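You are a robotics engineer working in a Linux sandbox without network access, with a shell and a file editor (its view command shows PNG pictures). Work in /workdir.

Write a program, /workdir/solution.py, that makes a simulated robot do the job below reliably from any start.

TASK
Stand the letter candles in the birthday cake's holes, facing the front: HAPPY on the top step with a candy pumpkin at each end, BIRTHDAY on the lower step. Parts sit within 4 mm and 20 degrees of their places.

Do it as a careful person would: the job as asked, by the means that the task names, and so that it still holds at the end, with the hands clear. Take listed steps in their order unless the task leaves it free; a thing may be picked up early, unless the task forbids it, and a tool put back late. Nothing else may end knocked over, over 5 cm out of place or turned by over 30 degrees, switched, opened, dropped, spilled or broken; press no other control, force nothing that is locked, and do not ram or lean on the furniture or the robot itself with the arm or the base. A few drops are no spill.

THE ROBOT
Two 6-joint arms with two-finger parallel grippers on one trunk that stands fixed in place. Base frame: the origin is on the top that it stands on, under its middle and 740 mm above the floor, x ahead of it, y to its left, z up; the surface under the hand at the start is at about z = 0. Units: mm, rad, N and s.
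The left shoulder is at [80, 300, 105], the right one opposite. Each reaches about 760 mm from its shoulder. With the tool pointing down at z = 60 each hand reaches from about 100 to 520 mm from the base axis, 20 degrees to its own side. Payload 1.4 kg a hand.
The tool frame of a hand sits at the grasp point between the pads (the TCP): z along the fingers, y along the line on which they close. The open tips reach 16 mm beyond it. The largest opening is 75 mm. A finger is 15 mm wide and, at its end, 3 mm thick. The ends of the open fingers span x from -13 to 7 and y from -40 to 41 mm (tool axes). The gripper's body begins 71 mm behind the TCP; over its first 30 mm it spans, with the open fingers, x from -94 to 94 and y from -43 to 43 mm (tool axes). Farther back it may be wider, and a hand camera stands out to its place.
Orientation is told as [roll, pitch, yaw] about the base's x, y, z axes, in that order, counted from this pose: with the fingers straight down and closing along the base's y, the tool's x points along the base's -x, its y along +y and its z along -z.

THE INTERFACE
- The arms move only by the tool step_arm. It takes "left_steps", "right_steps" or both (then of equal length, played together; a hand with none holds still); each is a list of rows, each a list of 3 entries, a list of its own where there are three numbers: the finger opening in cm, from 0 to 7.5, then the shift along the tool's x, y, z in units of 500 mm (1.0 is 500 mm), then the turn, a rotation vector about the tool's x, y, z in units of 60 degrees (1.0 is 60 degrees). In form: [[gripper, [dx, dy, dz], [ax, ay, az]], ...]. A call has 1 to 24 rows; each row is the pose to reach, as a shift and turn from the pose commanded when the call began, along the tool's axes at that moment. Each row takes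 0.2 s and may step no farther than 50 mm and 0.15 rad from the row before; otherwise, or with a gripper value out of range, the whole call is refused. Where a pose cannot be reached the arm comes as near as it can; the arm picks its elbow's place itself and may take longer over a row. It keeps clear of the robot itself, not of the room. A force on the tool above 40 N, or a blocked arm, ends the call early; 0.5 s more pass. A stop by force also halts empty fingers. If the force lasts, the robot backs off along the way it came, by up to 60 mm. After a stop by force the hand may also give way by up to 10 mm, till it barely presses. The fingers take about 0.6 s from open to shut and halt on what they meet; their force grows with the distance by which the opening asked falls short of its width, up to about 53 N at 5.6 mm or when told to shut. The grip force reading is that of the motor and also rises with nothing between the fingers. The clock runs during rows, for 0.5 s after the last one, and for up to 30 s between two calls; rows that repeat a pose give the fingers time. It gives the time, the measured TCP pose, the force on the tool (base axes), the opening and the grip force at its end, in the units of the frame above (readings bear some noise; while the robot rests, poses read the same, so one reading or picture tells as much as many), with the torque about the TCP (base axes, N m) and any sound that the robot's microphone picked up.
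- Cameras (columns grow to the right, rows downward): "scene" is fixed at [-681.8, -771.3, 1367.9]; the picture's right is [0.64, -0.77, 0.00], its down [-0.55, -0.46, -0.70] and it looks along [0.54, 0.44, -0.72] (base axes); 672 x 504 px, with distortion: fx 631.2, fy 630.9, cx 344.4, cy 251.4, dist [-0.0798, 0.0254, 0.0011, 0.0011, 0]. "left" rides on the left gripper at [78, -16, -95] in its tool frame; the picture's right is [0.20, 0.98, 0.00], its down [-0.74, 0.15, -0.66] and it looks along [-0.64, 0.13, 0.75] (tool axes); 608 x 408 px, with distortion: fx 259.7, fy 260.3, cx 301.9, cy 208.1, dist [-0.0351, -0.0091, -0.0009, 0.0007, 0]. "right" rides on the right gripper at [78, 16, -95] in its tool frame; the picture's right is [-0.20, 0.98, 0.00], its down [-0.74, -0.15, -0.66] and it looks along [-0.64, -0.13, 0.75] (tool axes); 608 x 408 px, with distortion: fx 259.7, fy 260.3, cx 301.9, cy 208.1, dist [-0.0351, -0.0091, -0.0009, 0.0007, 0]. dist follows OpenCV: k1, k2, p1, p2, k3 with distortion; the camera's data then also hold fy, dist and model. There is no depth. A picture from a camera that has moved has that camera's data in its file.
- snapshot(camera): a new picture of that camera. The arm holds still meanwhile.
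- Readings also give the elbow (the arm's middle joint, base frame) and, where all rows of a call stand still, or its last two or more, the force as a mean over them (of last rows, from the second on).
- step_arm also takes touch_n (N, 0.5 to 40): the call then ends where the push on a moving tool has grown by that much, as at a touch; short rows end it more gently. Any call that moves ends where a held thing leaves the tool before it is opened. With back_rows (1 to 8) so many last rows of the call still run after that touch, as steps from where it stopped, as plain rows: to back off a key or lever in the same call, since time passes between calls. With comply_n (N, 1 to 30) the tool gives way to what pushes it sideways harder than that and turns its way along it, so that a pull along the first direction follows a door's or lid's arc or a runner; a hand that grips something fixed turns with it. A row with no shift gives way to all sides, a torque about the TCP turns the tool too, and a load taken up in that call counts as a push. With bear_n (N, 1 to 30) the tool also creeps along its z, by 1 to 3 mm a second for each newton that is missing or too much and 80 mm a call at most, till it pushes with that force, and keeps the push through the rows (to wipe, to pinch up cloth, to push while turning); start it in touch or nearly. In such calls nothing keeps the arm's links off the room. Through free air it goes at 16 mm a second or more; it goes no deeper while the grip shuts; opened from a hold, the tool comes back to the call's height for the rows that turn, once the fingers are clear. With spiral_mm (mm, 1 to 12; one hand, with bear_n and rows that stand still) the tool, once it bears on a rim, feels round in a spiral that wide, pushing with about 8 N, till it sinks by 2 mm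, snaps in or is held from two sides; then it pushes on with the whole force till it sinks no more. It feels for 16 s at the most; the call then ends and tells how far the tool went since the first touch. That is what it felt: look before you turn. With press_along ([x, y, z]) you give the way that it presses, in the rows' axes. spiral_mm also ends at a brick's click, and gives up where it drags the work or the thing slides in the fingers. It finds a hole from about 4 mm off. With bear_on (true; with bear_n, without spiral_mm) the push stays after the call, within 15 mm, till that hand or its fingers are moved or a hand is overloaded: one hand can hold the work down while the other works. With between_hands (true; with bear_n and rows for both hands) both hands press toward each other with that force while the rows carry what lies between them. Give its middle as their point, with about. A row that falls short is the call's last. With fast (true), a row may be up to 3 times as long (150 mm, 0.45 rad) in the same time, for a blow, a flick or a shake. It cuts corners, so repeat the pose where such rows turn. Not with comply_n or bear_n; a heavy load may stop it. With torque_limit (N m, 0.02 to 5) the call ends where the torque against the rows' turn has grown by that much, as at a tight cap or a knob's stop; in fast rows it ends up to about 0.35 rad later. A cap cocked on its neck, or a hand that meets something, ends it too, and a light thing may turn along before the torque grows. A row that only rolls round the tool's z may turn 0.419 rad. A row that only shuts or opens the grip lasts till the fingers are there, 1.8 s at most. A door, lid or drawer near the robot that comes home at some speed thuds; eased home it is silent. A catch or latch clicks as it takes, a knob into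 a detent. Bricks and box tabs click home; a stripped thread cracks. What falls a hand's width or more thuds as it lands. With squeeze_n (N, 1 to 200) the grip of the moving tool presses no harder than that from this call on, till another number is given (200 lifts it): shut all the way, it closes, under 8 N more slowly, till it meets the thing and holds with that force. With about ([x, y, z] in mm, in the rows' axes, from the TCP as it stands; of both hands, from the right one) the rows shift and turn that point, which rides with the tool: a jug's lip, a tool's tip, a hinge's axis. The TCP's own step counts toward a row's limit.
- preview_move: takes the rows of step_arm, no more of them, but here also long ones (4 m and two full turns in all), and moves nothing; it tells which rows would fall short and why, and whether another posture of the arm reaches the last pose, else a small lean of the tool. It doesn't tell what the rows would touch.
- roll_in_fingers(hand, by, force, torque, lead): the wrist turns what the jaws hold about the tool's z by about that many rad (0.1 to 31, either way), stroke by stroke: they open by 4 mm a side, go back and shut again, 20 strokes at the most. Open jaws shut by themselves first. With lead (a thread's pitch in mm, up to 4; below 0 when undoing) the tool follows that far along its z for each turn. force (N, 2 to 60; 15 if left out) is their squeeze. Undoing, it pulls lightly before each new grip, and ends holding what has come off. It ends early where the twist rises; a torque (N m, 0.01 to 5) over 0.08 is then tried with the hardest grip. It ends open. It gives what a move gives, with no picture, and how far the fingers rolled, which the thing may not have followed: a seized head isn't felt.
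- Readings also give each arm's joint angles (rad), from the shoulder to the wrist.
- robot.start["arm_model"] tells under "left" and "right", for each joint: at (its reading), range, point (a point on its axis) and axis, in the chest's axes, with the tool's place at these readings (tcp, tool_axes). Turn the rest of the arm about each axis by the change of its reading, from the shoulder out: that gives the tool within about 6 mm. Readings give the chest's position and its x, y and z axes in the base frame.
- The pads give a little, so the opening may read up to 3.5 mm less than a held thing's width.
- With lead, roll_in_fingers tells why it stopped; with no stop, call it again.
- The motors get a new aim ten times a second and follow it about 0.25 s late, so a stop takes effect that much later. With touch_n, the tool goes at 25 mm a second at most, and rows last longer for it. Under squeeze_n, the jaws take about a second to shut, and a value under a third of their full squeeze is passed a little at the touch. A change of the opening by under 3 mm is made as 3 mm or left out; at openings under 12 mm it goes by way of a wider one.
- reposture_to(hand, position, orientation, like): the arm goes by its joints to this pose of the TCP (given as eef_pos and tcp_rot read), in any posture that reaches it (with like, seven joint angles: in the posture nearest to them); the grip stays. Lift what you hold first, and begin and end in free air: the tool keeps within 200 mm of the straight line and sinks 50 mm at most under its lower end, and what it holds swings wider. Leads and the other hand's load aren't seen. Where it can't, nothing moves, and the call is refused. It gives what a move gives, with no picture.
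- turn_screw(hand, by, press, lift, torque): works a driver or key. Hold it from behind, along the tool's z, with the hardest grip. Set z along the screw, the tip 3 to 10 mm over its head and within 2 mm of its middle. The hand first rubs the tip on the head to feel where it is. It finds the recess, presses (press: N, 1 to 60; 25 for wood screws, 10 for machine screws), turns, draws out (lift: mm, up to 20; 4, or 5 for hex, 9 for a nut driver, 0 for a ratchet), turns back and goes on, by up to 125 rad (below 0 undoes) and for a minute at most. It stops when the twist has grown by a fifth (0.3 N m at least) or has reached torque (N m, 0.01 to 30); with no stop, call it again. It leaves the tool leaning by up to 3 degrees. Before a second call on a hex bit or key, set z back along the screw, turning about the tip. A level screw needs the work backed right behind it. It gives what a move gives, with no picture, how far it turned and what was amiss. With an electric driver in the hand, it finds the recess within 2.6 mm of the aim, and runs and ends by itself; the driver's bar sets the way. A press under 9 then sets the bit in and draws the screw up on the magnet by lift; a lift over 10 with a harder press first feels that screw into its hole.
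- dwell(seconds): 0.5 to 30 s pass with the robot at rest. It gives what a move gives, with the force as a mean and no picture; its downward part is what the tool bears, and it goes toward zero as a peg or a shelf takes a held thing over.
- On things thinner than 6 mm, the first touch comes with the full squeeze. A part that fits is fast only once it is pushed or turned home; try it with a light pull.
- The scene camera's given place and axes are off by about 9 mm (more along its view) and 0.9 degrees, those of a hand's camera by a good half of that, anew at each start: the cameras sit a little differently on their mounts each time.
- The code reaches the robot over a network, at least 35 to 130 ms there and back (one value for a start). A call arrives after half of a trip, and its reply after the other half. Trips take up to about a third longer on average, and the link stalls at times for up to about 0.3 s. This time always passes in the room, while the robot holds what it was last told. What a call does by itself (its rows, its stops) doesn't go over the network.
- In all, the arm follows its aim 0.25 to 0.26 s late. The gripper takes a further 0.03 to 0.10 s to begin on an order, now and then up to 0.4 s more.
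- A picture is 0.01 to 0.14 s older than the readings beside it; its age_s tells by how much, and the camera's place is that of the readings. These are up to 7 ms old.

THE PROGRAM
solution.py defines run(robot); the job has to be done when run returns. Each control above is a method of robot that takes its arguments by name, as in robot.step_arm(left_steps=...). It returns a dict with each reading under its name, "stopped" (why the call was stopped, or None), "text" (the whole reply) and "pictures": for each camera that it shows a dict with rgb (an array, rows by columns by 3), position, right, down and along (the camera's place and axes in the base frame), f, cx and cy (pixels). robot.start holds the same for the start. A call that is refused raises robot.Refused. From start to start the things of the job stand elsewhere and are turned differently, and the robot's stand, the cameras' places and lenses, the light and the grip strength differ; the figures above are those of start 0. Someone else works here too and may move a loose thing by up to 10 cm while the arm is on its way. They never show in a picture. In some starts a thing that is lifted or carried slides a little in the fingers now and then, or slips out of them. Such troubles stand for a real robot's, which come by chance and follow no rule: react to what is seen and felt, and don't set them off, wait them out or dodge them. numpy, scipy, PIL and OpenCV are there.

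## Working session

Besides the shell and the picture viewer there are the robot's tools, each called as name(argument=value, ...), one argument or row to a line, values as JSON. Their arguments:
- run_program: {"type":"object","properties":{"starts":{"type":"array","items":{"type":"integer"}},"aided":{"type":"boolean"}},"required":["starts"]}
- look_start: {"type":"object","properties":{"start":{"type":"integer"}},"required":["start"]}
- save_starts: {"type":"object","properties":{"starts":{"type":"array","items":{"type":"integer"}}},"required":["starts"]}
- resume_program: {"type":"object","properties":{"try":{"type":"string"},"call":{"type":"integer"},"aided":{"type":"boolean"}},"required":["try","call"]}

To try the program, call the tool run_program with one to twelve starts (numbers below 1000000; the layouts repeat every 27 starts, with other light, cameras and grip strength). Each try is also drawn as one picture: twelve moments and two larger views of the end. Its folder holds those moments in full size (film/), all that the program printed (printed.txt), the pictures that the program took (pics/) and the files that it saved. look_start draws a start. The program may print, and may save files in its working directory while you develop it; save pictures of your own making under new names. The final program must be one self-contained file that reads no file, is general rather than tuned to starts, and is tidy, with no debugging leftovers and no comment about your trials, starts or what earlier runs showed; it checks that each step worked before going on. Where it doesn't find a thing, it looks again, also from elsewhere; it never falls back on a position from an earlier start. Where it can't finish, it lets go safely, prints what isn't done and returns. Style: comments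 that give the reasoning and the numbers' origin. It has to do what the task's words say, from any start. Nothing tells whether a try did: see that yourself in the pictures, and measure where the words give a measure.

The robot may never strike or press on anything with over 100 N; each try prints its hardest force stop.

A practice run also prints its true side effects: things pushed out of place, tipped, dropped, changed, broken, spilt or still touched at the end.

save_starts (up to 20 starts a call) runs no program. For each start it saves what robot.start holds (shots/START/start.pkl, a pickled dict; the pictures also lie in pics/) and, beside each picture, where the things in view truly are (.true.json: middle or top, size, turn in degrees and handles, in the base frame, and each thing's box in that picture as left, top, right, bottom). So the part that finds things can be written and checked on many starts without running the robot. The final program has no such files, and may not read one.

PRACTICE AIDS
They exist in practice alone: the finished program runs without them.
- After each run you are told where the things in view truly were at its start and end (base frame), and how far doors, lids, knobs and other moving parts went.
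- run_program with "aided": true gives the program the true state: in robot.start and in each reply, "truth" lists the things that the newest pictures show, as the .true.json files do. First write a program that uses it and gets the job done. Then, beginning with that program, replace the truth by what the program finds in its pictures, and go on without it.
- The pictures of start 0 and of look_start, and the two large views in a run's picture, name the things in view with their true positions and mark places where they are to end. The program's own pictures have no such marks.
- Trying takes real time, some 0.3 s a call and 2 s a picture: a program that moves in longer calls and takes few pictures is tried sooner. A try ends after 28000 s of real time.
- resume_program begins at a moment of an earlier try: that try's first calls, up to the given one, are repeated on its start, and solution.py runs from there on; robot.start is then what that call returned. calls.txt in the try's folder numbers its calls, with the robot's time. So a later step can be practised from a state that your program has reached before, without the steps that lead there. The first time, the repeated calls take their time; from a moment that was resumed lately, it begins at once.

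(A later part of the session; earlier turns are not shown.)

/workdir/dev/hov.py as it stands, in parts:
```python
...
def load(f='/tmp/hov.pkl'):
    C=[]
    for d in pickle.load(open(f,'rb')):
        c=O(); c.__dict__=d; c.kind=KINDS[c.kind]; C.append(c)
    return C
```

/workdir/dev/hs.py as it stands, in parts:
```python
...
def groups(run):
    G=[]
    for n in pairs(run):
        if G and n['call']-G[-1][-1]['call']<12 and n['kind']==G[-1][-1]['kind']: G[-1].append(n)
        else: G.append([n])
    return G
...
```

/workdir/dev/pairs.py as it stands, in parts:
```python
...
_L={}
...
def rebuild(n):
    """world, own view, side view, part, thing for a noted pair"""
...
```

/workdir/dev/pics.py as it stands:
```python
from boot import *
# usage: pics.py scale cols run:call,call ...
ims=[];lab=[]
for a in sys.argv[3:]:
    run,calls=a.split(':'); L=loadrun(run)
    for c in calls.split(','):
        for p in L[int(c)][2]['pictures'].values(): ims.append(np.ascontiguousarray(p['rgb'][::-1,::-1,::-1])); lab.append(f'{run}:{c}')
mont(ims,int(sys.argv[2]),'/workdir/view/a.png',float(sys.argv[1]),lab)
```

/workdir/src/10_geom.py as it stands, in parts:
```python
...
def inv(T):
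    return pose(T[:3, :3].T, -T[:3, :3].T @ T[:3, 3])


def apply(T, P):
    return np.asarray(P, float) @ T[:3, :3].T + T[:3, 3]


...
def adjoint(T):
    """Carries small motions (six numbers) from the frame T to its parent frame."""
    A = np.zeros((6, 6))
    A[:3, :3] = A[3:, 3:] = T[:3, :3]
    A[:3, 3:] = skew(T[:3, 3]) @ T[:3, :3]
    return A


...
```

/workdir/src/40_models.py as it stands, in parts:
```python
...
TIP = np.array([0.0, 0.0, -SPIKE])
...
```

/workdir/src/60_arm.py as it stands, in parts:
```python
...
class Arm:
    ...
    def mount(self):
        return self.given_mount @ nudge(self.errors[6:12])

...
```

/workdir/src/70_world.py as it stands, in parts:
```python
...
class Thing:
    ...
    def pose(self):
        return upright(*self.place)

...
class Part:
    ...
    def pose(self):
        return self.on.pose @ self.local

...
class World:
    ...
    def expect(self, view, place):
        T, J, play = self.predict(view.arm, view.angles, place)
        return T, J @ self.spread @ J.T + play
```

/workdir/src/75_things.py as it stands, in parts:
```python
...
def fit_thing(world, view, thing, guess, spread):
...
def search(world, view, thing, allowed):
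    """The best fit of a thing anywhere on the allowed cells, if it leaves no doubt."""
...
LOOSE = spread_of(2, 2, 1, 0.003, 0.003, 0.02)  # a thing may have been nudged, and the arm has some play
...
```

```bash
cd /workdir && sed -n 372,392p runs/021_start8/printed.txt | cut -c1-170; echo; sed -n 452,470p runs/021_start11/printed.txt | cut -c1-170; echo; grep MOVE runs/021_start21/printed.txt runs/021_start11/printed.txt -h
```

```text
    confirm A 79/87 [-0.8  0.8  0. ] [-0.9 -3.  -1.1]
[1078] MOVE hole 14 Y cost 10.8 right tilt 26 cake [119. -44.  62.] 0
[1081] look right block:110/128@397,-309,107
    confirm Y 89/89 [ 1.3  0.  -1. ] [ 0.1  0.8 -5.3]
[1086] look right block:101/119@397,-309,107
    confirm Y 72/74 [ 0.  -0.5 -0.6] [-0.1  0.1  0.1]
[1093]  closed width 8.6 miss [0.1 0.3 0.1] y -0.4
[1103] look right block:144/170@397,-309,107
[1104] watch 309.0457950558936 [312.3 190.2 252.3]
[1105] look left block:45/56@384,349,102
[1106] watch 341.8682689269444 [265.3 207.3 252.3]
[1107] look left cake:15/18@333,54,-15 block:74/77@384,349,102
[1118] look right block:75/86@397,-309,107
[1119] look left cake:15/18@333,54,-15 block:75/77@384,349,102
      hold turn 0.1 shift [-1.1 -1.6] left [-0.8  0.3] [1119] h12 steer [-0.6 -1.2 -0.7] tip [ 0.1  1.8 16.3] doubt 0.4 F [6.3 6.9 2.7]
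[1124] look right block:70/86@397,-309,107
[1125] look left block:73/77@384,349,102
Trying again: the cake is out of sight
[1127] MOVE hole 14 Y cost 28.9 right tilt 26 cake [119. -44.  62.] 0
[1129] look right block:145/170@397,-309,107
[1130] watch 309.03803731591665 [312.3 190.2 252.3]

    confirm Y 90/90 [ 0.8 -0.1 -0.8] [-0.4 -0.2 -3.3]
[1310] look right block:109/113@397,-300,91
    confirm Y 71/74 [ 0.2 -0.3 -0.5] [ 0.1 -0.1  1.3]
[1316]  closed width 8.2 miss [-0.1  0.3 -0.2] y -0.3
[1327] look right cake:15/16@274,7,-19 block:149/170@397,-300,91
[1328] watch 303.1485833432372 [289.3 149.1 252. ]
[1329] look left cake:18/18@274,7,-19
[1341] look right block:153/170@397,-300,91
[1342] look left cake:17/18@274,7,-19
      hold turn -1.3 shift [ 1.2 -2.7] left [-1.9 -1.2] [1342] h12 steer [-0.6  1.1  0.9] tip [-1.6  0.7 14.2] doubt 0.2 F [4.9 4.4 1.7]
[1345] look right block:150/170@397,-300,91
[1346] look left cake:16/18@274,7,-19
      hold turn -1.5 shift [ 1.8 -3.6] left [-1.1 -0.8] [1346] h5 steer [-0.4  0.3 -1.2] tip [0.5 0.1 7.2] doubt 0.0 F [-1.8 -0.6  1. ]
[1350] look right block:145/169@397,-300,91
[1351] look left 
Trying again: the cake is out of sight
[1353] MOVE hole 14 Y cost 24.3 right tilt 12 cake [119. -44.  62.] 0
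[1355] look right cake:15/16@274,7,-19 block:150/170@397,-300,91
[1356] watch 303.1574901017325 [289.3 149.1 252. ]

[27] MOVE hole 1 H cost 39.6 right tilt 20 cake [ 51. -44.  62.] -150
[95] MOVE hole 1 H cost 29.4 right tilt 20 cake [-68.  42. 108.] 0
[170] MOVE hole 2 A cost 45.5 left tilt 20 cake [-119.  -44.   62.] -120
[244] MOVE hole 2 A cost 36.3 right tilt 32 cake [-34.  42. 108.] 0
[316] MOVE hole 3 P cost 29.6 right tilt 26 cake [  0.  42. 108.] 0
[395] MOVE hole 4 P cost 18.7 right tilt 0 cake [ 34.  42. 108.] 0
[463] MOVE hole 5 Y cost 30.8 left tilt 20 cake [-119.  -44.   62.] -120
[531] MOVE hole 5 Y cost 20.8 right tilt 20 cake [ 68.  42. 108.] 0
[598] MOVE hole 0 pumpkin cost 35.0 left tilt 26 cake [-102.   42.  108.] -90
[657] MOVE hole 6 pumpkin cost 15.8 right tilt 14 cake [102.  42. 108.] 0
[718] MOVE hole 7 B cost 10.0 left tilt 20 cake [-119.  -44.   62.] 0
[796] MOVE hole 8 I cost 20.0 right tilt 20 cake [-51. -44.  62.] 60
[858] MOVE hole 8 I cost 10.0 left tilt 20 cake [-85. -44.  62.] 0
[939] MOVE hole 9 R cost 10.8 left tilt 14 cake [-51. -44.  62.] 0
[1006] MOVE hole 10 T cost 20.8 right tilt 20 cake [ 17. -44.  62.] 30
[1074] MOVE hole 10 T cost 10.8 right tilt 26 cake [-17. -44.  62.] 0
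[1145] MOVE hole 11 H cost 19.3 right tilt 0 cake [ 17. -44.  62.] 6
[1207] MOVE hole 12 D cost 24.7 left tilt 20 block [-84.  40.  28.] 120
[1292] MOVE hole 12 D cost 11.7 right tilt 32 cake [ 51. -44.  62.] 0
[1366] MOVE hole 13 A cost 23.8 left tilt 20 block [-84.  40.  28.] 150
[1422] MOVE hole 13 A cost 10.8 right tilt 26 cake [ 85. -44.  62.] 0
[1499] MOVE hole 14 Y cost 10.9 right tilt 14 cake [119. -44.  62.] 0
[26] MOVE hole 1 H cost 30.0 right tilt 20 cake [-102.   42.  108.] -90
[75] MOVE hole 1 H cost 20.0 left tilt 20 cake [-68.  42. 108.] 0
[145] MOVE hole 2 A cost 32.8 left tilt 14 cake [-34.  42. 108.] 0
[199] MOVE hole 3 P cost 30.0 right tilt 20 cake [-119.  -44.   62.] -90
[275] MOVE hole 3 P cost 20.0 left tilt 20 cake [  0.  42. 108.] 0
[346] MOVE hole 4 P cost 10.0 left tilt 20 cake [ 34.  42. 108.] 0
[399] MOVE hole 5 Y cost 27.4 left tilt 14 cake [ 68.  42. 108.] 0
[463] MOVE hole 0 pumpkin cost 43.8 right tilt 14 cake [-119.  -44.   62.] -90
[527] MOVE hole 0 pumpkin cost 28.4 left tilt 14 cake [-102.   42.  108.] 0
[586] MOVE hole 6 pumpkin cost 17.0 left tilt 20 cake [102.  42. 108.] 60
[648] MOVE hole 7 B cost 20.0 left tilt 20 cake [-17. -44.  62.] -150
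[704] MOVE hole 7 B cost 10.0 right tilt 20 cake [-119.  -44.   62.] 0
[785] MOVE hole 8 I cost 10.0 right tilt 20 cake [-85. -44.  62.] 0
[845] MOVE hole 9 R cost 10.8 left tilt 14 cake [-51. -44.  62.] 0
[903] MOVE hole 10 T cost 10.0 right tilt 20 cake [-17. -44.  62.] 0
[962] MOVE hole 11 H cost 10.0 right tilt 20 cake [ 17. -44.  62.] 0
[1019] MOVE hole 12 D cost 20.8 left tilt 20 cake [ 85. -44.  62.] 150
[1086] MOVE hole 12 D cost 11.2 right tilt 14 cake [ 51. -44.  62.] 0
[1165] MOVE hole 13 A cost 22.0 left tilt 20 cake [119. -44.  62.] 150
[1232] MOVE hole 13 A cost 11.6 right tilt 14 cake [ 85. -44.  62.] 0
[1303] MOVE hole 14 Y cost 10.8 right tilt 14 cake [119. -44.  62.] 0
[1353] MOVE hole 14 Y cost 24.3 right tilt 12 cake [119. -44.  62.] 0
```

```bash
cd /workdir && cat > dev/ctx.py <<'E'
import pickle,sys,re,numpy as np
for a in sys.argv[1:]:
    run,c=a.split(':'); c=int(c); L=pickle.load(open(f'/workdir/runs/{run}/log.pkl','rb')); txt=open(f'/workdir/runs/{run}/printed.txt').read().split('\n')
    print('==',a,[l for l in txt if 'MOVE' in l and int(re.match(r'\[(\d+)',l)[1])<c][-1])
    for i in range(c-5,c+4):
        n,k,r=L[i]
        for l in txt:
            if re.search(rf'\[{i}\] h',l): print('     ',l.strip()[:150])
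        if n!='step_arm': continue
        h='left' if 'left_steps' in k else 'right'
        ck=[t['centre'][2] for t in r.get('truth') or [] if 'cake' in t['name']]
        print(i,h,r[h+'_eef_pos'],r[h+'_force'],r[h+'_width'],'row',(np.array(k[h+'_steps'][-1][1])*500).round(1),ck)
E
python dev/ctx.py 021_start11:1157 021_start15:853 021_start18:499 021_start23:511 021_start23:1145 021_start24:454 021_start8:604
```

```text
== 021_start11:1157 [1086] MOVE hole 12 D cost 11.2 right tilt 14 cake [ 51. -44.  62.] 0
1152 right [308.0, -38.0, 105.3] [-0.8, -0.5, 2.7] 8.6 row [0.3 0.2 0.2] [52.0]
      hold turn 1.0 shift [-1.9 -5.4] left [ 0.2 -1.4] [1154] h-2 steer [ 0.6 -0.2 -0.2] tip [-1.   0.5 -1.3] doubt 0.3 F [-0.8 -0.5  2.7]
1155 right [308.3, -38.6, 97.2] [-1.7, 0.0, 2.7] 8.6 row [ 1.2 -0.9  7.5] [52.0]
1156 right [308.8, -38.5, 92.5] [-0.6, -0.2, 2.4] 8.6 row [ 0.6 -0.2  3.7] [52.0]
1157 right [308.8, -39.2, 90.0] [0.6, 2.1, 3.7] 8.6 row [ 0.5 -0.3  2.3] [51.0]
1158 right [309.3, -38.0, 89.8] [-1.9, -0.8, 0.2] 23.4 row [0. 0. 0.] [52.0]
1159 right [311.1, -36.6, 97.2] [-2.2, -1.8, -2.7] 23.4 row [-2.3  0.6 -8.1] [52.0]
1160 right [309.8, -37.8, 106.7] [-1.3, -0.3, -2.7] 23.4 row [ -2.1  -1.4 -10.8] [52.0]
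== 021_start15:853 [803] MOVE hole 11 H cost 11.0 right tilt 26 cake [ 17. -44.  62.] 0
848 right [263.2, 51.1, 107.9] [0.0, 1.0, 1.9] 8.6 row [2.  0.  3.9] [52.0]
      hold turn -1.5 shift [ 0.2 -2.9] left [-0.3  0.2] [850] h-2 steer [ 0.3 -0.2  0.1] tip [ 0.7 -0.1 -2. ] doubt 0.1 F [0.  1.  1.9]
851 right [263.8, 51.7, 101.1] [-0.4, 0.7, 2.1] 8.6 row [ 2.3 -0.   6.7] [52.0]
852 right [263.8, 51.3, 96.5] [-0.6, 1.4, 1.9] 8.6 row [ 1.6 -0.4  3.8] [52.0]
853 right [263.9, 51.2, 92.2] [1.7, 6.4, 3.4] 8.6 row [ 1.  -0.2  2.6] [51.0]
854 right [263.8, 51.3, 92.2] [-0.1, -0.5, -0.4] 23.5 row [0. 0. 0.] [52.0]
855 right [265.6, 52.1, 100.7] [0.8, 3.9, 0.1] 23.5 row [-3.7 -0.2 -8.2] [52.0]
856 right [265.0, 52.0, 109.4] [-0.4, 0.2, -3.5] 23.5 row [ -3.5  -0.8 -10.2] [52.0]
== 021_start18:499 [448] MOVE hole 6 pumpkin cost 16.5 right tilt 20 cake [102.  42. 108.] 30
      hold turn -3.7 shift [ 1.9 -3.1] left [-0.4 -0.4] [495] h5 steer [-0.6  0.8  0.3] tip [-0.5  0.1  4.8] doubt 0.2 F [3.2 2.6 0. ]
496 right [270.0, -115.8, 148.0] [-1.2, -1.1, -0.8] 24.2 row [ 1.2 -0.3  2.7] [52.0]
497 right [271.0, -116.8, 148.1] [-2.5, -2.1, -1.8] 24.2 row [-0.4 -1.3  0.1] [52.0]
498 right [272.1, -114.9, 149.1] [-2.8, -2.6, -2.5] 24.2 row [-1.  -0.8  0.3] [52.0]
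499 right [270.9, -115.6, 144.9] [0.7, 0.4, 5.1] 24.2 row [1.3 0.1 4.5] [51.0]
500 right [271.4, -115.0, 144.9] [1.7, 0.5, 3.0] 24.2 row [-0.2 -0.8  0.6] [52.0]
501 right [272.3, -114.3, 142.8] [2.4, 2.4, 2.0] 24.2 row [ 0.1 -0.5  0.5] [52.0]
502 right [272.6, -113.6, 143.4] [-3.4, -2.9, -3.4] 24.2 row [ 0.2  0.1 -0.8] [52.0]
== 021_start23:511 [457] MOVE hole 0 pumpkin cost 33.4 left tilt 20 cake [-102.   42.  108.] 90
      hold turn -1.1 shift [-2.3 -0.4] left [ 0.3 -0.5] [506] h5 steer [0.  0.3 0.3] tip [-0.3 -0.6  5. ] doubt 0.4 F [-3.1 -0.1 -2.7]
507 left [368.1, 197.6, 147.3] [6.2, -1.3, 1.7] 24.6 row [1.4 0.3 2.9] [52.0]
508 left [368.4, 197.4, 147.3] [-0.3, 1.0, -1.1] 24.6 row [-0.4  0.7 -0. ] [52.0]
509 left [371.5, 196.4, 148.7] [-5.3, 1.4, -4.1] 24.6 row [-0.3  0.5 -0.1] [52.0]
510 left [370.5, 196.6, 147.7] [3.0, -1.3, 2.6] 24.6 row [ 0.7 -1.3  0.5] [52.0]
511 left [369.0, 196.9, 144.7] [2.1, 0.6, 4.5] 24.6 row [ 1.7 -0.7  3.7] [51.0]
      hold turn -1.3 shift [-2.3 -0.5] left [ 0.3 -0.3] [513] h-2 steer [ 0.4  0.1 -1.1] tip [0.3 1.4 0.9] doubt 0.3 F [2.1 0.6 4.5]
514 left [368.6, 194.0, 136.6] [0.6, -0.6, 3.3] 24.6 row [ 1.9 -0.4  9.4] [51.0]
== 021_start23:1145 [1082] MOVE hole 14 Y cost 16.3 left tilt 8 cake [119. -44.  62.] 0
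1140 left [285.6, -28.4, 106.9] [0.2, -0.5, 4.1] 8.4 row [0.2 0.2 3.9] [52.0]
      hold turn -0.8 shift [-1.4 -2.3] left [-0.2 -0.2] [1142] h-2 steer [ 0.4  0.2 -1.5] tip [-0.7  1.   0.5] doubt 0.3 F [ 0.2 -0.5  4.1]
1143 left [284.6, -30.2, 98.3] [0.4, 0.2, 2.1] 8.4 row [ 0.6 -0.9  8.9] [52.0]
1144 left [284.7, -30.3, 92.8] [0.1, -0.2, 1.2] 8.4 row [1.4 0.3 4.4] [52.0]
1145 left [284.7, -29.8, 88.8] [3.6, -4.6, 4.2] 8.4 row [1.1 0.1 2.5] [51.0]
1146 left [284.3, -30.0, 88.8] [1.1, -0.6, 0.2] 24.4 row [0. 0. 0.] [52.0]
1147 left [284.9, -29.9, 95.5] [-0.4, -0.1, -2.4] 24.4 row [-0.8 -0.1 -8.9] [52.0]
1148 left [285.3, -28.7, 106.5] [-2.3, 1.3, -3.0] 24.4 row [ -1.1  -0.4 -11.7] [52.0]
== 021_start24:454 [410] MOVE hole 0 pumpkin cost 33.3 left tilt 20 cake [-102.   42.  108.] -60
449 left [323.2, 72.9, 152.7] [-1.9, 2.9, -0.1] 24.7 row [ 0.2 -0.7  3.6] [52.0]
450 left [323.9, 72.4, 151.7] [1.6, -0.2, 0.7] 24.7 row [ 0.5 -0.8  0.9] [52.0]
451 left [322.0, 73.8, 149.2] [3.8, -1.6, 2.4] 24.7 row [ 0.6 -1.2  0.2] [52.0]
452 left [322.4, 73.1, 150.2] [-2.1, 2.4, -3.5] 24.7 row [-0.8  0.  -0.9] [52.0]
453 left [321.4, 74.0, 148.2] [2.9, -1.4, 3.0] 24.7 row [ 1.3 -0.2  3.3] [52.0]
454 left [321.1, 73.8, 147.2] [3.1, -1.5, 2.2] 24.7 row [-0.3  0.4  0.9] [51.0]
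455 left [321.0, 73.5, 147.1] [-1.2, 2.2, -1.5] 24.7 row [-0.4  0.6  0.3] [51.0]
456 left [321.7, 72.5, 147.5] [-3.8, 4.1, -2.7] 24.7 row [-0.2  0.7  0.1] [52.0]
== 021_start8:604 [546] MOVE hole 6 pumpkin cost 17.5 left tilt 20 cake [102.  42. 108.] -90
599 left [432.4, 66.0, 143.2] [3.1, -2.6, 2.6] 24.8 row [0.6 0.1 0.4] [52.0]
      hold turn 2.6 shift [-0.2  0.4] left [-1.4  2.2] [601] h-2 steer [-0.6 -0.1 -0.5] tip [ 0.7  0.5 -0.1] doubt 0.2 F [ 3.1 -2.6  2.6]
602 left [432.4, 66.3, 135.5] [3.7, -2.6, 2.0] 24.8 row [3.3 0.7 7.9] [52.0]
603 left [433.1, 67.1, 132.3] [1.1, -1.9, 2.9] 24.8 row [1.8 0.1 4.3] [52.0]
604 left [432.9, 67.0, 126.2] [3.4, -3.4, 6.0] 24.8 row [ 1.8 -0.4  3.7] [51.0]
605 left [432.8, 66.8, 126.1] [0.2, -0.6, 1.1] 40.6 row [0. 0. 0.] [52.0]
606 left [435.2, 64.3, 134.7] [-4.0, 3.4, -2.9] 40.6 row [-3.2 -0.2 -8.1] [52.0]
607 left [432.8, 65.9, 145.2] [-6.8, 4.3, -4.3] 40.6 row [ -2.    1.1 -10.4] [52.0]
```

```bash
cd /workdir/dev && python pics.py 1 2 021_start8:1124,1125 021_start11:1350,1351 021_start20:749,750; sed -n '/MOVE hole 10/,/MOVE hole 11/p' ../runs/021_start20/printed.txt | cut -c1-150 | grep -v look | head -40
```

```text
[813] MOVE hole 10 T cost 10.0 right tilt 20 cake [-17. -44.  62.] 0
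    confirm T 68/70 [-1.1  0.8  0.2] [ 0.1 -0.1  4.7]
    confirm T 70/71 [-0.7 -0.1 -0.9] [-0.2 -0.1  0.7]
[827]  closed width 7.9 miss [ 0.5 -0.2  0. ] y 0.7
[837] watch 261.7986290098851 [259.1 230.8 226.6]
      hold turn -0.3 shift [ 1.  -0.8] left [-0.5  0.4] [852] h12 steer [0.5 0.2 0.5] tip [ 2.6  0.6 12.3] doubt 0.3 F [2.2 4.1 0.1]
      hold turn -0.8 shift [ 1.2 -1.1] left [-1.2  0.6] [856] h5 steer [-0.2  0.2 -0.9] tip [-0.  -0.1  6.8] doubt 0.3 F [-1.  -1.6  1.1]
      hold turn -1.2 shift [ 1.3 -1.3] left [-1.1  0.3] [863] h-2 steer [-0.2  0.5  0.2] tip [-0.7  0.9 -2.3] doubt 0.2 F [-0.5  0.9  2.4]
    confirm T 47/77 [-0.8 -0.7 -2.8] [ 1.3 -3.1 -2.4]
[874] MOVE hole 11 H cost 12.7 right tilt 14 cake [ 17. -44.  62.] 0
```

View /workdir/view/a.png

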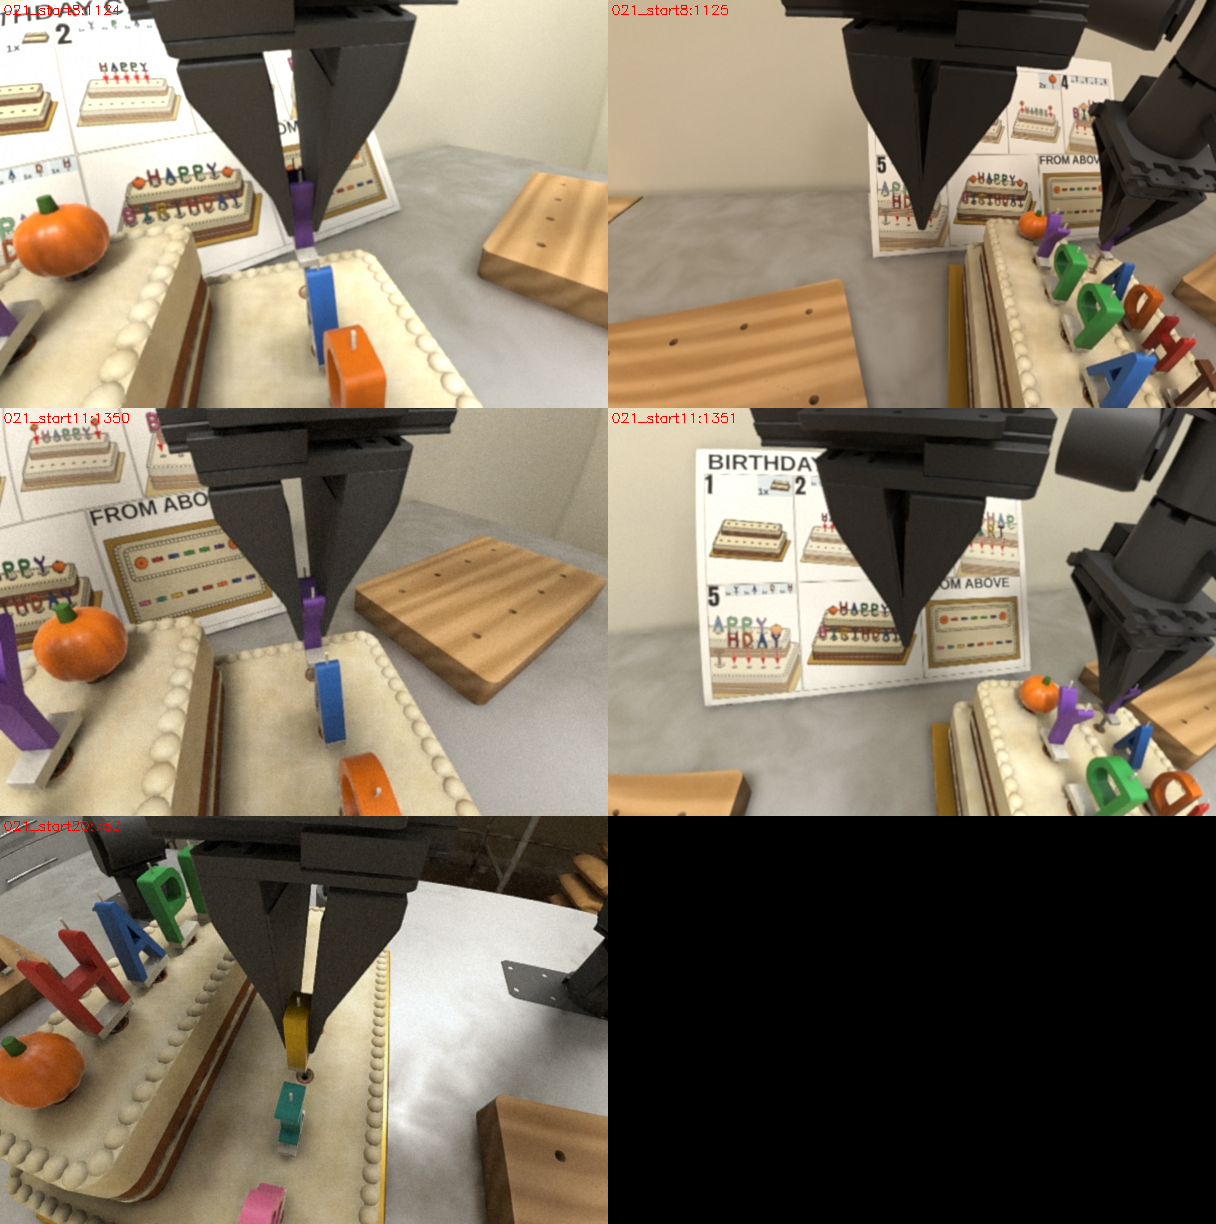

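```bash
cd /workdir/dev; sed -n '/MOVE hole 9/,/MOVE hole 10/p' ../runs/021_start20/printed.txt | cut -c1-150 | grep -v look | head -40
```

```text
[695] MOVE hole 9 R cost 10.8 left tilt 26 cake [-51. -44.  62.] 0
    confirm R 139/158 [-0.3  0.3 -0.4] [ 0.2 -0.1  7.4]
    confirm R 52/96 [-0.  -1.1 -0.5] [-0.5  0.1  5.1]
Trying again: the R stands otherwise than planned
[705] MOVE hole 9 R cost 14.2 left tilt 0 cake [-51. -44.  62.] 0
    confirm R 81/102 [1.2 1.6 0.3] [ 1.   0.3 -2.6]
    confirm R 77/107 [ 0.7 -0.4 -1.5] [-0.3 -0.5 -1.8]
[717]  closed width 8.3 miss [-0.   0.1  0.3] y 0.9
[729] watch 311.2106617744783 [ 260.6 -178.7  287.8]
      hold turn -0.1 shift [-2.6 -0.8] left [3.5 0.9] [743] h12 steer [-0.4  0.6 -0.3] tip [-1.4 -1.7 11.7] doubt 0.3 F [ 3.  -5.2  1.5]
      hold turn -0.6 shift [-2.8 -0.9] left [ 2.3 -0.1] [746] h5 steer [ 0.2 -0.1 -1.3] tip [-0.5 -0.2  6.7] doubt 0.3 F [ 1.6 -2.2  1.9]
      hold turn -0.0 shift [-1.5 -1.8] left [-1.  -2.3] [751] h-2 steer [-0.2 -0.1  1. ] tip [ 0.8  2.2 -1.2] doubt 0.3 F [ 0.3 -0.9  2.7]
      hold turn -0.1 shift [-2.  -1.8] left [4.3 0.9] [757] h5 steer [-0.7 -1.  -1. ] tip [-1.2 -2.2  4.4] doubt 0.2 F [-3.4  3.7 -2.6]
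      hold turn -0.1 shift [-2.1 -1.8] left [2.8 0.2] [763] h5 steer [-0.1 -1.2  0.3] tip [-1.3 -1.6  5.2] doubt 0.2 F [-1.1  2.1 -0.7]
      hold turn -0.1 shift [-2.1 -1.8] left [ 2.  -0.4] [767] h5 steer [ 0.1 -0.2 -0.4] tip [-0.8 -0.3  5.7] doubt 0.1 F [-2.9  4.8 -2.7]
      hold turn -0.0 shift [-1.7 -2.3] left [-0.9 -2.2] [774] h-2 steer [-0.3  0.1 -0.9] tip [1.6 2.3 0.8] doubt 0.1 F [ 0.2 -0.1  1.4]
      hold turn -0.0 shift [-1.8 -2.2] left [4.4 0.8] [780] h5 steer [-0.3  0.3  0.4] tip [-0.5 -0.7  2.2] doubt 0.0 F [ 0.2 -1.8 -3. ]
      hold turn -0.0 shift [-1.6 -2.5] left [-0.7 -2. ] [787] h-2 steer [0.1 0.1 0.1] tip [ 1.2  1.7 -0.1] doubt 0.0 F [-3.9  4.8 -2.1]
      hold turn -0.0 shift [-1.7 -2.5] left [4.  0.5] [793] h5 steer [ 0.6  0.5 -0.1] tip [-0.9 -1.3  3.5] doubt 0.0 F [-1.5  2.7 -2.9]
      hold turn -0.0 shift [-1.8 -2.6] left [ 3.3 -0. ] [796] h5 steer [ 0.2 -0.6 -0. ] tip [-0.5 -0.7  5.3] doubt 0.0 F [-1.3  4.5 -3.2]
      hold turn -0.0 shift [-1.9 -2.6] left [2.6 1.3] [802] h-2 steer [ 0.3  0.  -1.4] tip [1.1 1.2 0.6] doubt 0.0 F [0.8 0.6 2. ]
    confirm R 82/100 [-1.2 -0.1 -0.1] [ 0.7 -4.2 -2.3]
[813] MOVE hole 10 T cost 10.0 right tilt 20 cake [-17. -44.  62.] 0
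```

```bash
cd /workdir/dev; cat hs.py hs2.py hs3.py
```

```text
from pairs import *
# reruns the sighting over the noted pairs of an insertion and draws the result
def groups(run):
    G=[]
    for n in pairs(run):
        if G and n['call']-G[-1][-1]['call']<12 and n['kind']==G[-1][-1]['kind']: G[-1].append(n)
        else: G.append([n])
    return G
def rerun(g,refit=False):
    hold=None; out=[]
    for n in g:
        w,own,side,part,th=rebuild(n)
        if hold is None: hold=Hold(part)
        else: part.local=hold.part.local; hold.part=part
        own.arm.hold=hold
        base,doubt=sight(w,own,side,th)
        X=inv(base)@own.camera@inv(own.arm.mount)@part.local
        out.append((n,w,own,side,part,th,X,doubt,truth_rel(n,part)))
    return out
if __name__=='__main__':
    ims=[];lab=[]
    for a in sys.argv[1:]:
        run,c=a.split(':'); g=[g for g in groups(run) if g[0]['call']-6<=int(c)<=g[-1]['call']+1][0]
        for n,w,own,side,part,th,X,doubt,tr in rerun(g):
            T=side.pose_of(th); im,M=crop(side,apply(T@X,[0,0,-5]),30,7); ims.append(im.copy()); lab.append(str(side.call))
            def dot(P,col):
                for u in side.px(P): cv2.circle(im,tuple(np.round(M@[*u,1]).astype(int)),1,col,-1)
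            for G in part_edges(side,T@X,part.kind.pieces+[(p,None) for p in part.kind.pale],[]): dot(apply(T@X,G[0]),(0,255,0))
            dot(apply(T,rings(th.model.holes,5.4)[0]),(255,0,0)); ims.append(im); lab.append('')
            print(side.call,'est',apply(X,[0,0,9])-n['seat'][:3,3],'true',tr and tr[0]-n['seat'][:3,3],'eye',apply(inv(T),[0,0,0])-n['seat'][:3,3],doubt)
    mont(ims[0::2]+ims[1::2],len(ims)//2,'/workdir/view/a.png',1,lab[0::2]+lab[1::2])
from hs import *
import pairs as PP
# caches, for all noted pairs, the refitted cake poses and match tables
def do(run):
    out=[]
    for gi,g in enumerate(groups(run)):
        if run=='018_start16' and g[0]['call']>950: continue
        hold=None
        for i,n in enumerate(g):
            if run=='018_start16' and n['call']>944: continue
            w,own,side,part,th=rebuild(n)
            if hold is None: hold=Hold(part)
            else: part.local=hold.part.local; hold.part=part
            own.arm.hold=hold
            old=own.found.get(th)
            f=fit_thing(w,own,th,own.expect[0],own.expect[1]+LOOSE); own.found.pop(th,None)
            if f.met>=14 and f.share>0.6: own.found[th]=f
            tabs=[]; om=Hold.matches; ou=Hold.update; args=[]
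            hold.matches=lambda *a: (tabs.append(om(hold,*a)),(tabs[-1][0].copy(),tabs[-1][1]))[1]
            hold.update=lambda *a: (args.append(a[3:]),ou(hold,*a))[1]
            base,doubt=sight(w,own,side,th)
            X=inv(base)@own.camera@inv(own.arm.mount)@part.local
            out.append(dict(run=run,g=gi,i=i,call=n['call'],kind=n['kind'],seat=n['seat'],thing=n['thing'],X=X,doubt=doubt,truth=truth_rel(n,part),taken=hold.taken,
                tabs=[(t.astype(np.float16),J) for t,J in tabs],toolside=args[0][0],spread=args[0][1],side=side.found[th].T,fit=(f.met,f.seen,f.T,f.spread),old=old and old.T,mount=own.arm.mount,expect=own.expect))
    PP._L.clear(); pickle.dump(out,open(f'/tmp/hs_{run}.pkl','wb'))
for r in sys.argv[1:]: do(r)
from boot import *
R=sum([pickle.load(open(f,'rb')) for f in sorted(glob.glob('/tmp/hs_*.pkl'))],[])
def errs(R):
    S=[r for r in R if r['truth']]
    for r in S: r['e']=apply(r['X'],[0,0,3 if r['kind']=='pumpkin' else 9])-r['truth'][0]
    for run in {r['run'] for r in S}:   # the truth's cake pose is rounded
        Q=[r for r in S if r['run']==run]; A=np.array([[[1,0,-r['seat'][1,3]/100],[0,1,r['seat'][0,3]/100]] for r in Q]).reshape(-1,3); b=np.array([r['e'][:2] for r in Q]).ravel()
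        c=np.linalg.solve(A.T@A+np.eye(3)*2,A.T@b); c=np.clip(c,[-.7,-.7,-.9],[.7,.7,.9])
        for r,d in zip(Q,(A@c).reshape(-1,2)): r['e'][:2]-=d
    return S
if __name__=='__main__':
    S=errs(R)
    for run in sorted({r['run'] for r in S}):
        E=np.array([r['e'] for r in S if r['run']==run and r['i']>0]); print(run,len(E),'mean',E.mean(0),'sd',E.std(0),'max',abs(E).max(0))
    for r in S:
        if r['i']>0 and (np.linalg.norm(r['e'][:2])>1.8 or r['old'] is None): print(r['run'][-2:],r['call'],r['kind'][:2],r['i'],r['e'],'own',r['fit'][:2],r['old'] is not None,np.sqrt(np.diag(r['spread'])),'eye',(inv(r['side'])[:3,3]-r['seat'][:3,3]).round())
```

```bash
cd /workdir/dev; cat pairs.py; cat > hs4.py <<'E'
from hs import *
import pairs as PP
# posterior spread of the tip over the hole, for the last pair before each descent
def do(run):
    out=[]
    for g in groups(run):
        if len(g)<2: continue
        n=g[-2]; w,own,side,part,th=rebuild(n)
        guess,spread=w.expect(own,th.place)
        near,far=own.found.get(th) or fit_thing(w,own,th,guess,spread+LOOSE),side.found[th]
        here,first=(near.T,near.spread) if near.share>0.5 else (guess,spread+LOOSE)
        tool=inv(own.arm.mount@here); tip=apply(part.local,TIP)
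        lever=adjoint(inv(tool@pose(p=tip)))[:3]; R=tool[:3,:3]
        A=R@lever@first@lever.T@R.T; B=R@lever@far.spread@lever.T@R.T
        P=apply(tool,tip); eye=inv(far.T)[:3,3]; d=(P-eye)/np.linalg.norm(P-eye); J=np.linalg.svd(d[None])[2][1:]
        S=A+np.eye(3); post=S-S@J.T@np.linalg.solve(J@(S+B)@J.T+0.09*np.eye(2),J@S)
        sd=lambda C:np.sqrt(np.linalg.eigvalsh(C[:2,:2])[-1])
        out.append((sd(post),run[4:],n['call'],n['kind'][:2],round(n['seat'][0,3]),'own %.1f side %.1f'%(sd(A),np.sqrt(np.linalg.eigvalsh(J@B@J.T)[-1])),th in own.found,near.met,near.seen,(eye-P).round()))
    PP._L.clear(); return out
O=sum(map(do,sys.argv[1:]),[]); O.sort(key=lambda o:-o[0]); print(np.percentile([o[0] for o in O],[10,50,90,100]))
for o in O[:14]: print('%.2f'%o[0],*o[1:])
E
export OMP_NUM_THREADS=1; python hs4.py $(ls ../runs | grep ^021)
```

```text
from boot import *
import boot
_L={}
def LR(run):
    if run not in _L: _L[run]=loadrun(run)
    return _L[run]
def pairs(run): return [dict(n,run=run) for n in pickle.load(open(f'/workdir/runs/{run}/notes.pkl','rb')) if n['what']=='pair']
class PV(Picture):
    silhouette=View.silhouette
    def pose_of(s,t): return s.found[t].T if t in s.found else s.poses[t]
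class Ob: pass
def rebuild(n):
    """world, own view, side view, part, thing for a noted pair"""
    L=LR(n['run']); w=World([Arm(R0(L[0][2]),h) for h in('left','right')])
    w.cake.place=n['places'][0]
    for p in n['places'][1:]: t=Thing(Block); t.place=p; t.inspected=True; w.blocks.append(t)
    w.parts=[Part(KINDS[k],w.things[i],l) for k,i,l in n['parts']]
    part=Part(KINDS[n['kind']],None,n['local']); w.parts.append(part); th=w.things[n['thing']]; out=[]
    for key in('own','side'):
        d=n[key]; v=PV(L[d['call']][2]['pictures'][d['arm']]); v.cast=d['cast']; v.camera=d['camera']; v.opening=d['opening']; v.call=d['call']
        v.arm=Ob(); v.arm.name=d['arm']; v.arm.mount=d['mount']; v.arm.held=part if key=='own' else None; v.arm.side=1 if d['arm']=='left' else -1; v.arm.other=Ob(); v.arm.other.held=None if key=='own' else part
        shapes=[limb(264),limb(252),hand(0,-v.arm.side),CARRIED]; v.other_arm=list(zip(d['other'],shapes))
        v.poses=dict(zip(w.things,d['poses'])); v.found={}; v.expect=d['expect']
        if d['fit']: f=Ob(); f.T,f.spread=d['fit']; v.found[th]=f
        out.append(v)
    w.expect=lambda v,p: v.expect
    return w,*out,part,th
def truth_rel(n,part):
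    """true centre of the held part in the thing's frame, its tilt"""
    L=LR(n['run']); T=truth_of(L[n['side']['call']][2])+truth_of(L[n['own']['call']][2])
    if n['thing']: return None
    c=[t for t in T if 'cake' in t['name']]; nm='pumpkin' if part.kind is Pumpkin else f'letter {part.kind.name.lower()} '
    P=[t for t in T if nm in t['name']]
    if not c or not P: return None
    B=inv(upright(*c[0]['centre'][:2],c[0]['yaw']*DEG)); p=min(P,key=lambda p:np.linalg.norm(apply(B,p['centre'])[:2]-n['seat'][:2,3]))
    return apply(B,p['centre']),p['tilt']
def crop(v,P,half=45,k=4):
    u=v.px(P); up=v.px(P+v.camera[2,:3]*10)-u; ang=math.degrees(math.atan2(up[0],-up[1]))
    M=cv2.getRotationMatrix2D((float(u[0]),float(u[1])),ang,k); M[:,2]+=np.array([half*k,half*k])-u
    return cv2.warpAffine(v.rgb[...,::-1].astype(np.uint8),M,(2*half*k,2*half*k),flags=cv2.INTER_CUBIC),M
if __name__=='__main__':
    ims=[];lab=[]
    for a in sys.argv[1:]:
        run,sl=a.split(':',1)
        for n in eval(f'pairs(run)[{sl}]'):
            w,own,side,part,th=rebuild(n)
            X=inv(own.pose_of(th))@inv(own.arm.mount)@part.local; P=apply(side.pose_of(th)@X,[0,0,2])
            ims.append(crop(side,P,42,3)[0]); lab.append(f"{run[-2:]}:{side.call} {n['kind'][:2]} {np.linalg.norm(P):.0f}")
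    mont(ims,7,'/workdir/view/a.png',1,lab)Traceback (most recent call last):
  File "/workdir/dev/hs4.py", line 20, in <module>
    O=sum(map(do,sys.argv[1:]),[]); O.sort(key=lambda o:-o[0]); print(np.percentile([o[0] for o in O],[10,50,90,100]))
  File "/workdir/dev/hs4.py", line 11, in do
    here,first=(near.T,near.spread) if near.share>0.5 else (guess,spread+LOOSE)
                                       ^^^^^^^^^^
AttributeError: 'Ob' object has no attribute 'share'
```

```bash
cd /workdir/dev; sed -i "s/f=Ob(); f.T,f.spread=d\['fit'\];/f=Ob(); f.T,f.spread=d['fit']; f.share=1; f.met=f.seen=0;/" pairs.py; export OMP_NUM_THREADS=1; python hs4.py $(ls ../runs | grep ^021)
```

```text
[0.85 0.94 1.03 1.72]
1.72 start16 987 Y 119 own 2.3 side 0.2 False 11 13 [ 186. -205.  163.]
1.57 start20 795 R -51 own 2.7 side 0.5 False 21 44 [ 43. 219. 224.]
1.41 start11 1143 D 51 own 2.3 side 1.2 False 9 9 [-238.  189.  193.]
1.21 start8 1061 A 85 own 1.2 side 0.5 True 0 0 [-108. -205.   40.]
1.19 start21 1545 Y 119 own 0.8 side 0.6 False 7 9 [-327. -178.   39.]
1.16 start11 1002 H 17 own 1.0 side 0.7 False 10 10 [-198.  152.  140.]
1.15 start21 1191 H 17 own 0.7 side 0.2 False 10 11 [-225. -176.   38.]
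1.11 start5 1006 A 85 own 0.8 side 0.2 True 0 0 [-146. -152.  110.]
1.09 start22 463 pu 102 own 0.5 side 0.7 True 0 0 [-331.  104.  101.]
1.08 start8 863 T -17 own 2.3 side 0.4 False 9 9 [-191.  187.  185.]
1.08 start23 764 R -51 own 0.5 side 0.3 True 0 0 [ 243. -171.   22.]
1.07 start16 869 D 51 own 2.2 side 0.2 True 0 0 [ 150. -174.  215.]
1.07 start5 280 Y 68 own 0.7 side 0.3 True 0 0 [-121. -201.   37.]
1.06 start20 353 pu -102 own 0.6 side 0.5 True 0 0 [ 121. -177.   10.]
```

```bash
cd /workdir/dev; sed -n 385,402p ../runs/018_start16/printed.txt | cut -c1-160; python - <<'E'
import pickle,numpy as np
L=pickle.load(open('/workdir/runs/018_start16/log.pkl','rb'))
for i in range(936,962):
    n,k,r=L[i]
    if n!='step_arm': print(i,n); continue
    h='left' if 'left_steps' in k else 'right'
    T=[(t['name'][:8],t['centre'],t['tilt']) for t in r.get('truth') or [] if 'cake' in t['name'] or ('letter y' in t['name'] and t['centre'][0]<290)]
    print(i,h,r[h+'_eef_pos'],r[h+'_force'],r[h+'_width'],'row',(np.array(k[h+'_steps'][-1][1])*500).round(1),T)
E
```

```text
    confirm Y 53/75 [ 4.7 -2.5 -2.7] [0.3 2.2 2.2]
[958] MOVE hole 14 Y cost 10.0 left tilt 20 cake [119. -44.  62.] 0
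[962] look left 
    confirm Y 63/70 [ 1.4  0.8 -0.7] [0.3 0.2 4.6]
[970] look left block:57/78@334,-303,57
    confirm Y 69/74 [ 0.6  0.6 -1.3] [0.6 1.8 0.7]
[970]  second False True [ 0.6  0.6 -1.3] [0.6 1.8 0.7]
[976]  closed width 8.5 miss [-0.1  0.2 -1.2] y 0.2
[987] look left block:52/68@334,-303,57
[988] watch 313.05699773726917 [  51.3 -253.1  217.2]
[989] look right block:51/55@334,-303,57
[990] watch 319.55023883965254 [  43.3 -255.3  217.2]
[991] look right 
[992] watch 292.0764812680402 [  91.9 -258.1  217.3]
[993] look right 
[994] watch 331.9845746435102 [ 106.8 -324.4  217.3]
[995] look right cake:91/117@304,64,-90 block:95/106@334,-303,57
Trying again: the cake has been moved, or the Y has slid
936 left [245.1, -81.7, 148.2] [5.0, -6.8, 3.8] 8.5 row [ 5.  -0.4 13.4] [('birthday', [295.0, 38.0, 52.0], 0), ('letter y', [248.0, -74.0, 120.0], 1)]
937 left [244.9, -81.5, 129.1] [4.3, -7.7, 2.9] 8.5 row [ 7.3 -0.5 18.3] [('birthday', [295.0, 38.0, 52.0], 0), ('letter y', [247.0, -73.0, 101.0], 1)]
938 snapshot
939 snapshot
940 left [247.1, -85.4, 123.3] [0.6, -1.7, 2.1] 8.5 row [-0.4  1.9  9.2] [('birthday', [295.0, 38.0, 52.0], 0), ('letter y', [249.0, -77.0, 96.0], 1)]
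941 left [248.1, -85.3, 123.0] [-0.4, -0.4, 2.2] 8.5 row [0.5 0.  1.5] [('birthday', [295.0, 38.0, 52.0], 0), ('letter y', [250.0, -78.0, 96.0], 1)]
942 left [247.9, -85.9, 121.7] [-1.7, -0.1, 2.9] 8.5 row [ 0.4 -0.5  1.3] [('birthday', [295.0, 38.0, 52.0], 0), ('letter y', [250.0, -78.0, 95.0], 1)]
943 snapshot
944 snapshot
945 left [246.2, -85.9, 114.0] [0.5, 1.4, 5.4] 8.5 row [ 3.1 -1.1  7.9] [('birthday', [295.0, 38.0, 51.0], 0), ('letter y', [250.0, -77.0, 87.0], 0)]
946 snapshot
947 snapshot
948 left [247.0, -86.7, 106.6] [0.5, -0.3, 9.4] 8.5 row [ 3.6 -0.8  8.5] [('birthday', [295.0, 38.0, 48.0], 0), ('letter y', [250.0, -78.0, 80.0], 1)]
949 left [246.2, -87.4, 103.3] [0.1, 2.6, 11.0] 8.5 row [ 2.5 -0.8  4.8] [('birthday', [295.0, 38.0, 46.0], 0), ('letter y', [251.0, -79.0, 77.0], 1)]
950 left [247.0, -87.3, 99.9] [-1.1, 1.5, 12.7] 8.5 row [ 2.6 -0.3  4.1] [('birthday', [295.0, 38.0, 45.0], 0), ('letter y', [251.0, -79.0, 74.0], 1)]
951 left [247.6, -87.1, 102.5] [1.4, -2.0, 2.4] 23.6 row [0. 0. 0.] [('birthday', [295.0, 38.0, 47.0], 0), ('letter y', [247.0, -81.0, 64.0], 6)]
952 left [246.0, -86.2, 99.6] [-3.6, 7.1, -2.9] 23.6 row [-1.6 -0.5 -6.3] [('birthday', [295.0, 38.0, 47.0], 0), ('letter y', [247.0, -81.0, 65.0], 6)]
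953 left [246.6, -87.1, 112.6] [0.7, -0.1, 0.3] 23.6 row [ -4.8   0.3 -12.5] [('birthday', [295.0, 38.0, 47.0], 0), ('letter y', [247.0, -81.0, 65.0], 6)]
954 left [245.7, -85.4, 127.6] [-1.4, 3.3, -3.7] 23.6 row [ -5.3  -0.1 -15.7] [('birthday', [295.0, 38.0, 47.0], 0), ('letter y', [247.0, -81.0, 65.0], 6)]
955 left [245.7, -85.1, 150.3] [-4.4, 7.7, -4.2] 23.6 row [ -7.8   0.5 -19.9] [('birthday', [295.0, 38.0, 47.0], 0), ('letter y', [247.0, -81.0, 65.0], 6)]
956 left [245.4, -84.7, 174.4] [-3.8, 8.3, -4.7] 23.6 row [ -8.8   0.4 -22.9] [('birthday', [295.0, 38.0, 47.0], 0), ('letter y', [247.0, -81.0, 65.0], 6)]
957 left [245.0, -84.1, 199.7] [-4.1, 8.6, -5.7] 23.6 row [ -8.7   0.4 -23.2] [('birthday', [295.0, 38.0, 47.0], 0), ('letter y', [247.0, -81.0, 65.0], 6)]
958 snapshot
959 left [256.2, 430.1, 228.8] [2.7, -0.2, 4.0] 23.6 row [ 465.4    5.7 -221.6] [('birthday', [295.0, 38.0, 47.0], 0), ('letter y', [247.0, -81.0, 65.0], 6)]
960 right [240.8, -434.1, 218.4] [-1.3, 0.3, -1.4] 0.0 row [ 228.2 -188.4  -98.2] [('birthday', [295.0, 38.0, 47.0], 0), ('letter y', [247.0, -81.0, 65.0], 6)]
961 left [243.0, 7.3, 195.7] [-3.1, 4.4, -4.5] 23.6 row [-380.3 -184.6  -62. ] [('birthday', [295.0, 38.0, 47.0], 0), ('letter y', [247.0, -81.0, 65.0], 6)]
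```

```bash
cd /workdir/dev; python - <<'E'
import pickle,re,glob,numpy as np
R=[]
for d in sorted(glob.glob('/workdir/runs/021_*')):
    L=pickle.load(open(d+'/log.pkl','rb')); t=open(d+'/printed.txt').read()
    for blk in re.split('MOVE',t)[1:]:
        D=re.findall(r'\[(\d+)\] h(\S+) steer',blk)
        if not D or D[-1][1]!='-2': continue
        c=int(D[-1][0]); h='left' if 'left_steps' in L[c+1][1] else 'right'
        F=[L[c+j][2][h+'_force'][2] for j in (1,2,3)]
        b=int(D[-2][0]); base=[L[int(x[0])+1][2][h+'_force'][2] for x in D[:-1] if x[1]=='12']+[L[b+1][2][h+'_force'][2]]
        R.append((*F,base[0],base[-1],int(d.split('start')[1]),c,'block' in blk.split('\n')[0]))
R=np.array(R,float); np.set_printoptions(precision=1,suppress=True)
for j,n in enumerate(['9','5','2','base12','base5']): print(n,np.percentile(R[:,j],[0,5,25,50,75,95,99,100]))
print('9-base',np.percentile(R[:,0]-R[:,3],[0,5,25,50,75,95,99,100])); print('5-9',np.percentile(R[:,1]-R[:,0],[0,5,25,50,75,95,99,100]))
print(R[np.argsort(-R[:,:2].max(1))[:8]]); print(R[np.argsort(-R[:,2])[:10]])
E
```

```text
9 [-2.9  0.9  2.   2.5  2.9  3.6  4.2 10.1]
5 [-3.   1.2  2.   2.4  2.9  3.4  4.3  5.8]
2 [-3.4 -0.2  1.9  2.4  2.9  3.6  4.3  9. ]
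base12 [-5.2 -2.9  1.6  2.3  2.9  3.8  4.4  4.8]
base5 [-5.  -3.2  0.6  2.   2.6  3.5  4.5  4.8]
9-base [-5.2 -1.7 -0.6  0.1  0.9  5.2  8.   9.4]
5-9 [-8.6 -1.4 -0.6  0.   0.5  1.8  4.4  5.6]
[[ 10.1   1.5   2.4   2.1   2.2  23.  707.    0. ]
 [  3.1   5.8   9.    2.6  -1.7  20.  487.    0. ]
 [  4.1   4.8   3.2   4.8   1.7  24.  333.    0. ]
 [  4.    4.3   0.    3.8  -3.3  16.   81.    0. ]
 [  4.2   3.5   3.1   3.1   3.9  22.  125.    0. ]
 [  2.3   4.2   3.4   4.5   4.   24.   72.    0. ]
 [  4.2   2.3   3.1  -5.2   0.6  18.   72.    0. ]
 [  2.9   4.2   2.8   2.9   2.7  16.  381.    0. ]]
[[   3.1    5.8    9.     2.6   -1.7   20.   487.     0. ]
 [   2.     2.9    6.     1.9    4.5    8.   601.     0. ]
 [   2.1    2.3    4.3    3.2   -2.8    8.  1158.     0. ]
 [   3.4    2.     4.2    4.3    1.6   15.   418.     0. ]
 [   2.1    1.2    4.2    3.8    1.9   23.  1142.     0. ]
 [   1.9    2.6    4.     3.2    1.    20.   301.     0. ]
 [   1.2    2.4    3.9    1.4    2.2    5.   618.     0. ]
 [   1.9    2.5    3.8    2.8    3.1   23.   857.     0. ]
 [   2.6    2.3    3.8    2.3    2.9    8.   152.     0. ]
 [   2.7    2.4    3.7    2.     4.1   11.  1154.     0. ]]
```

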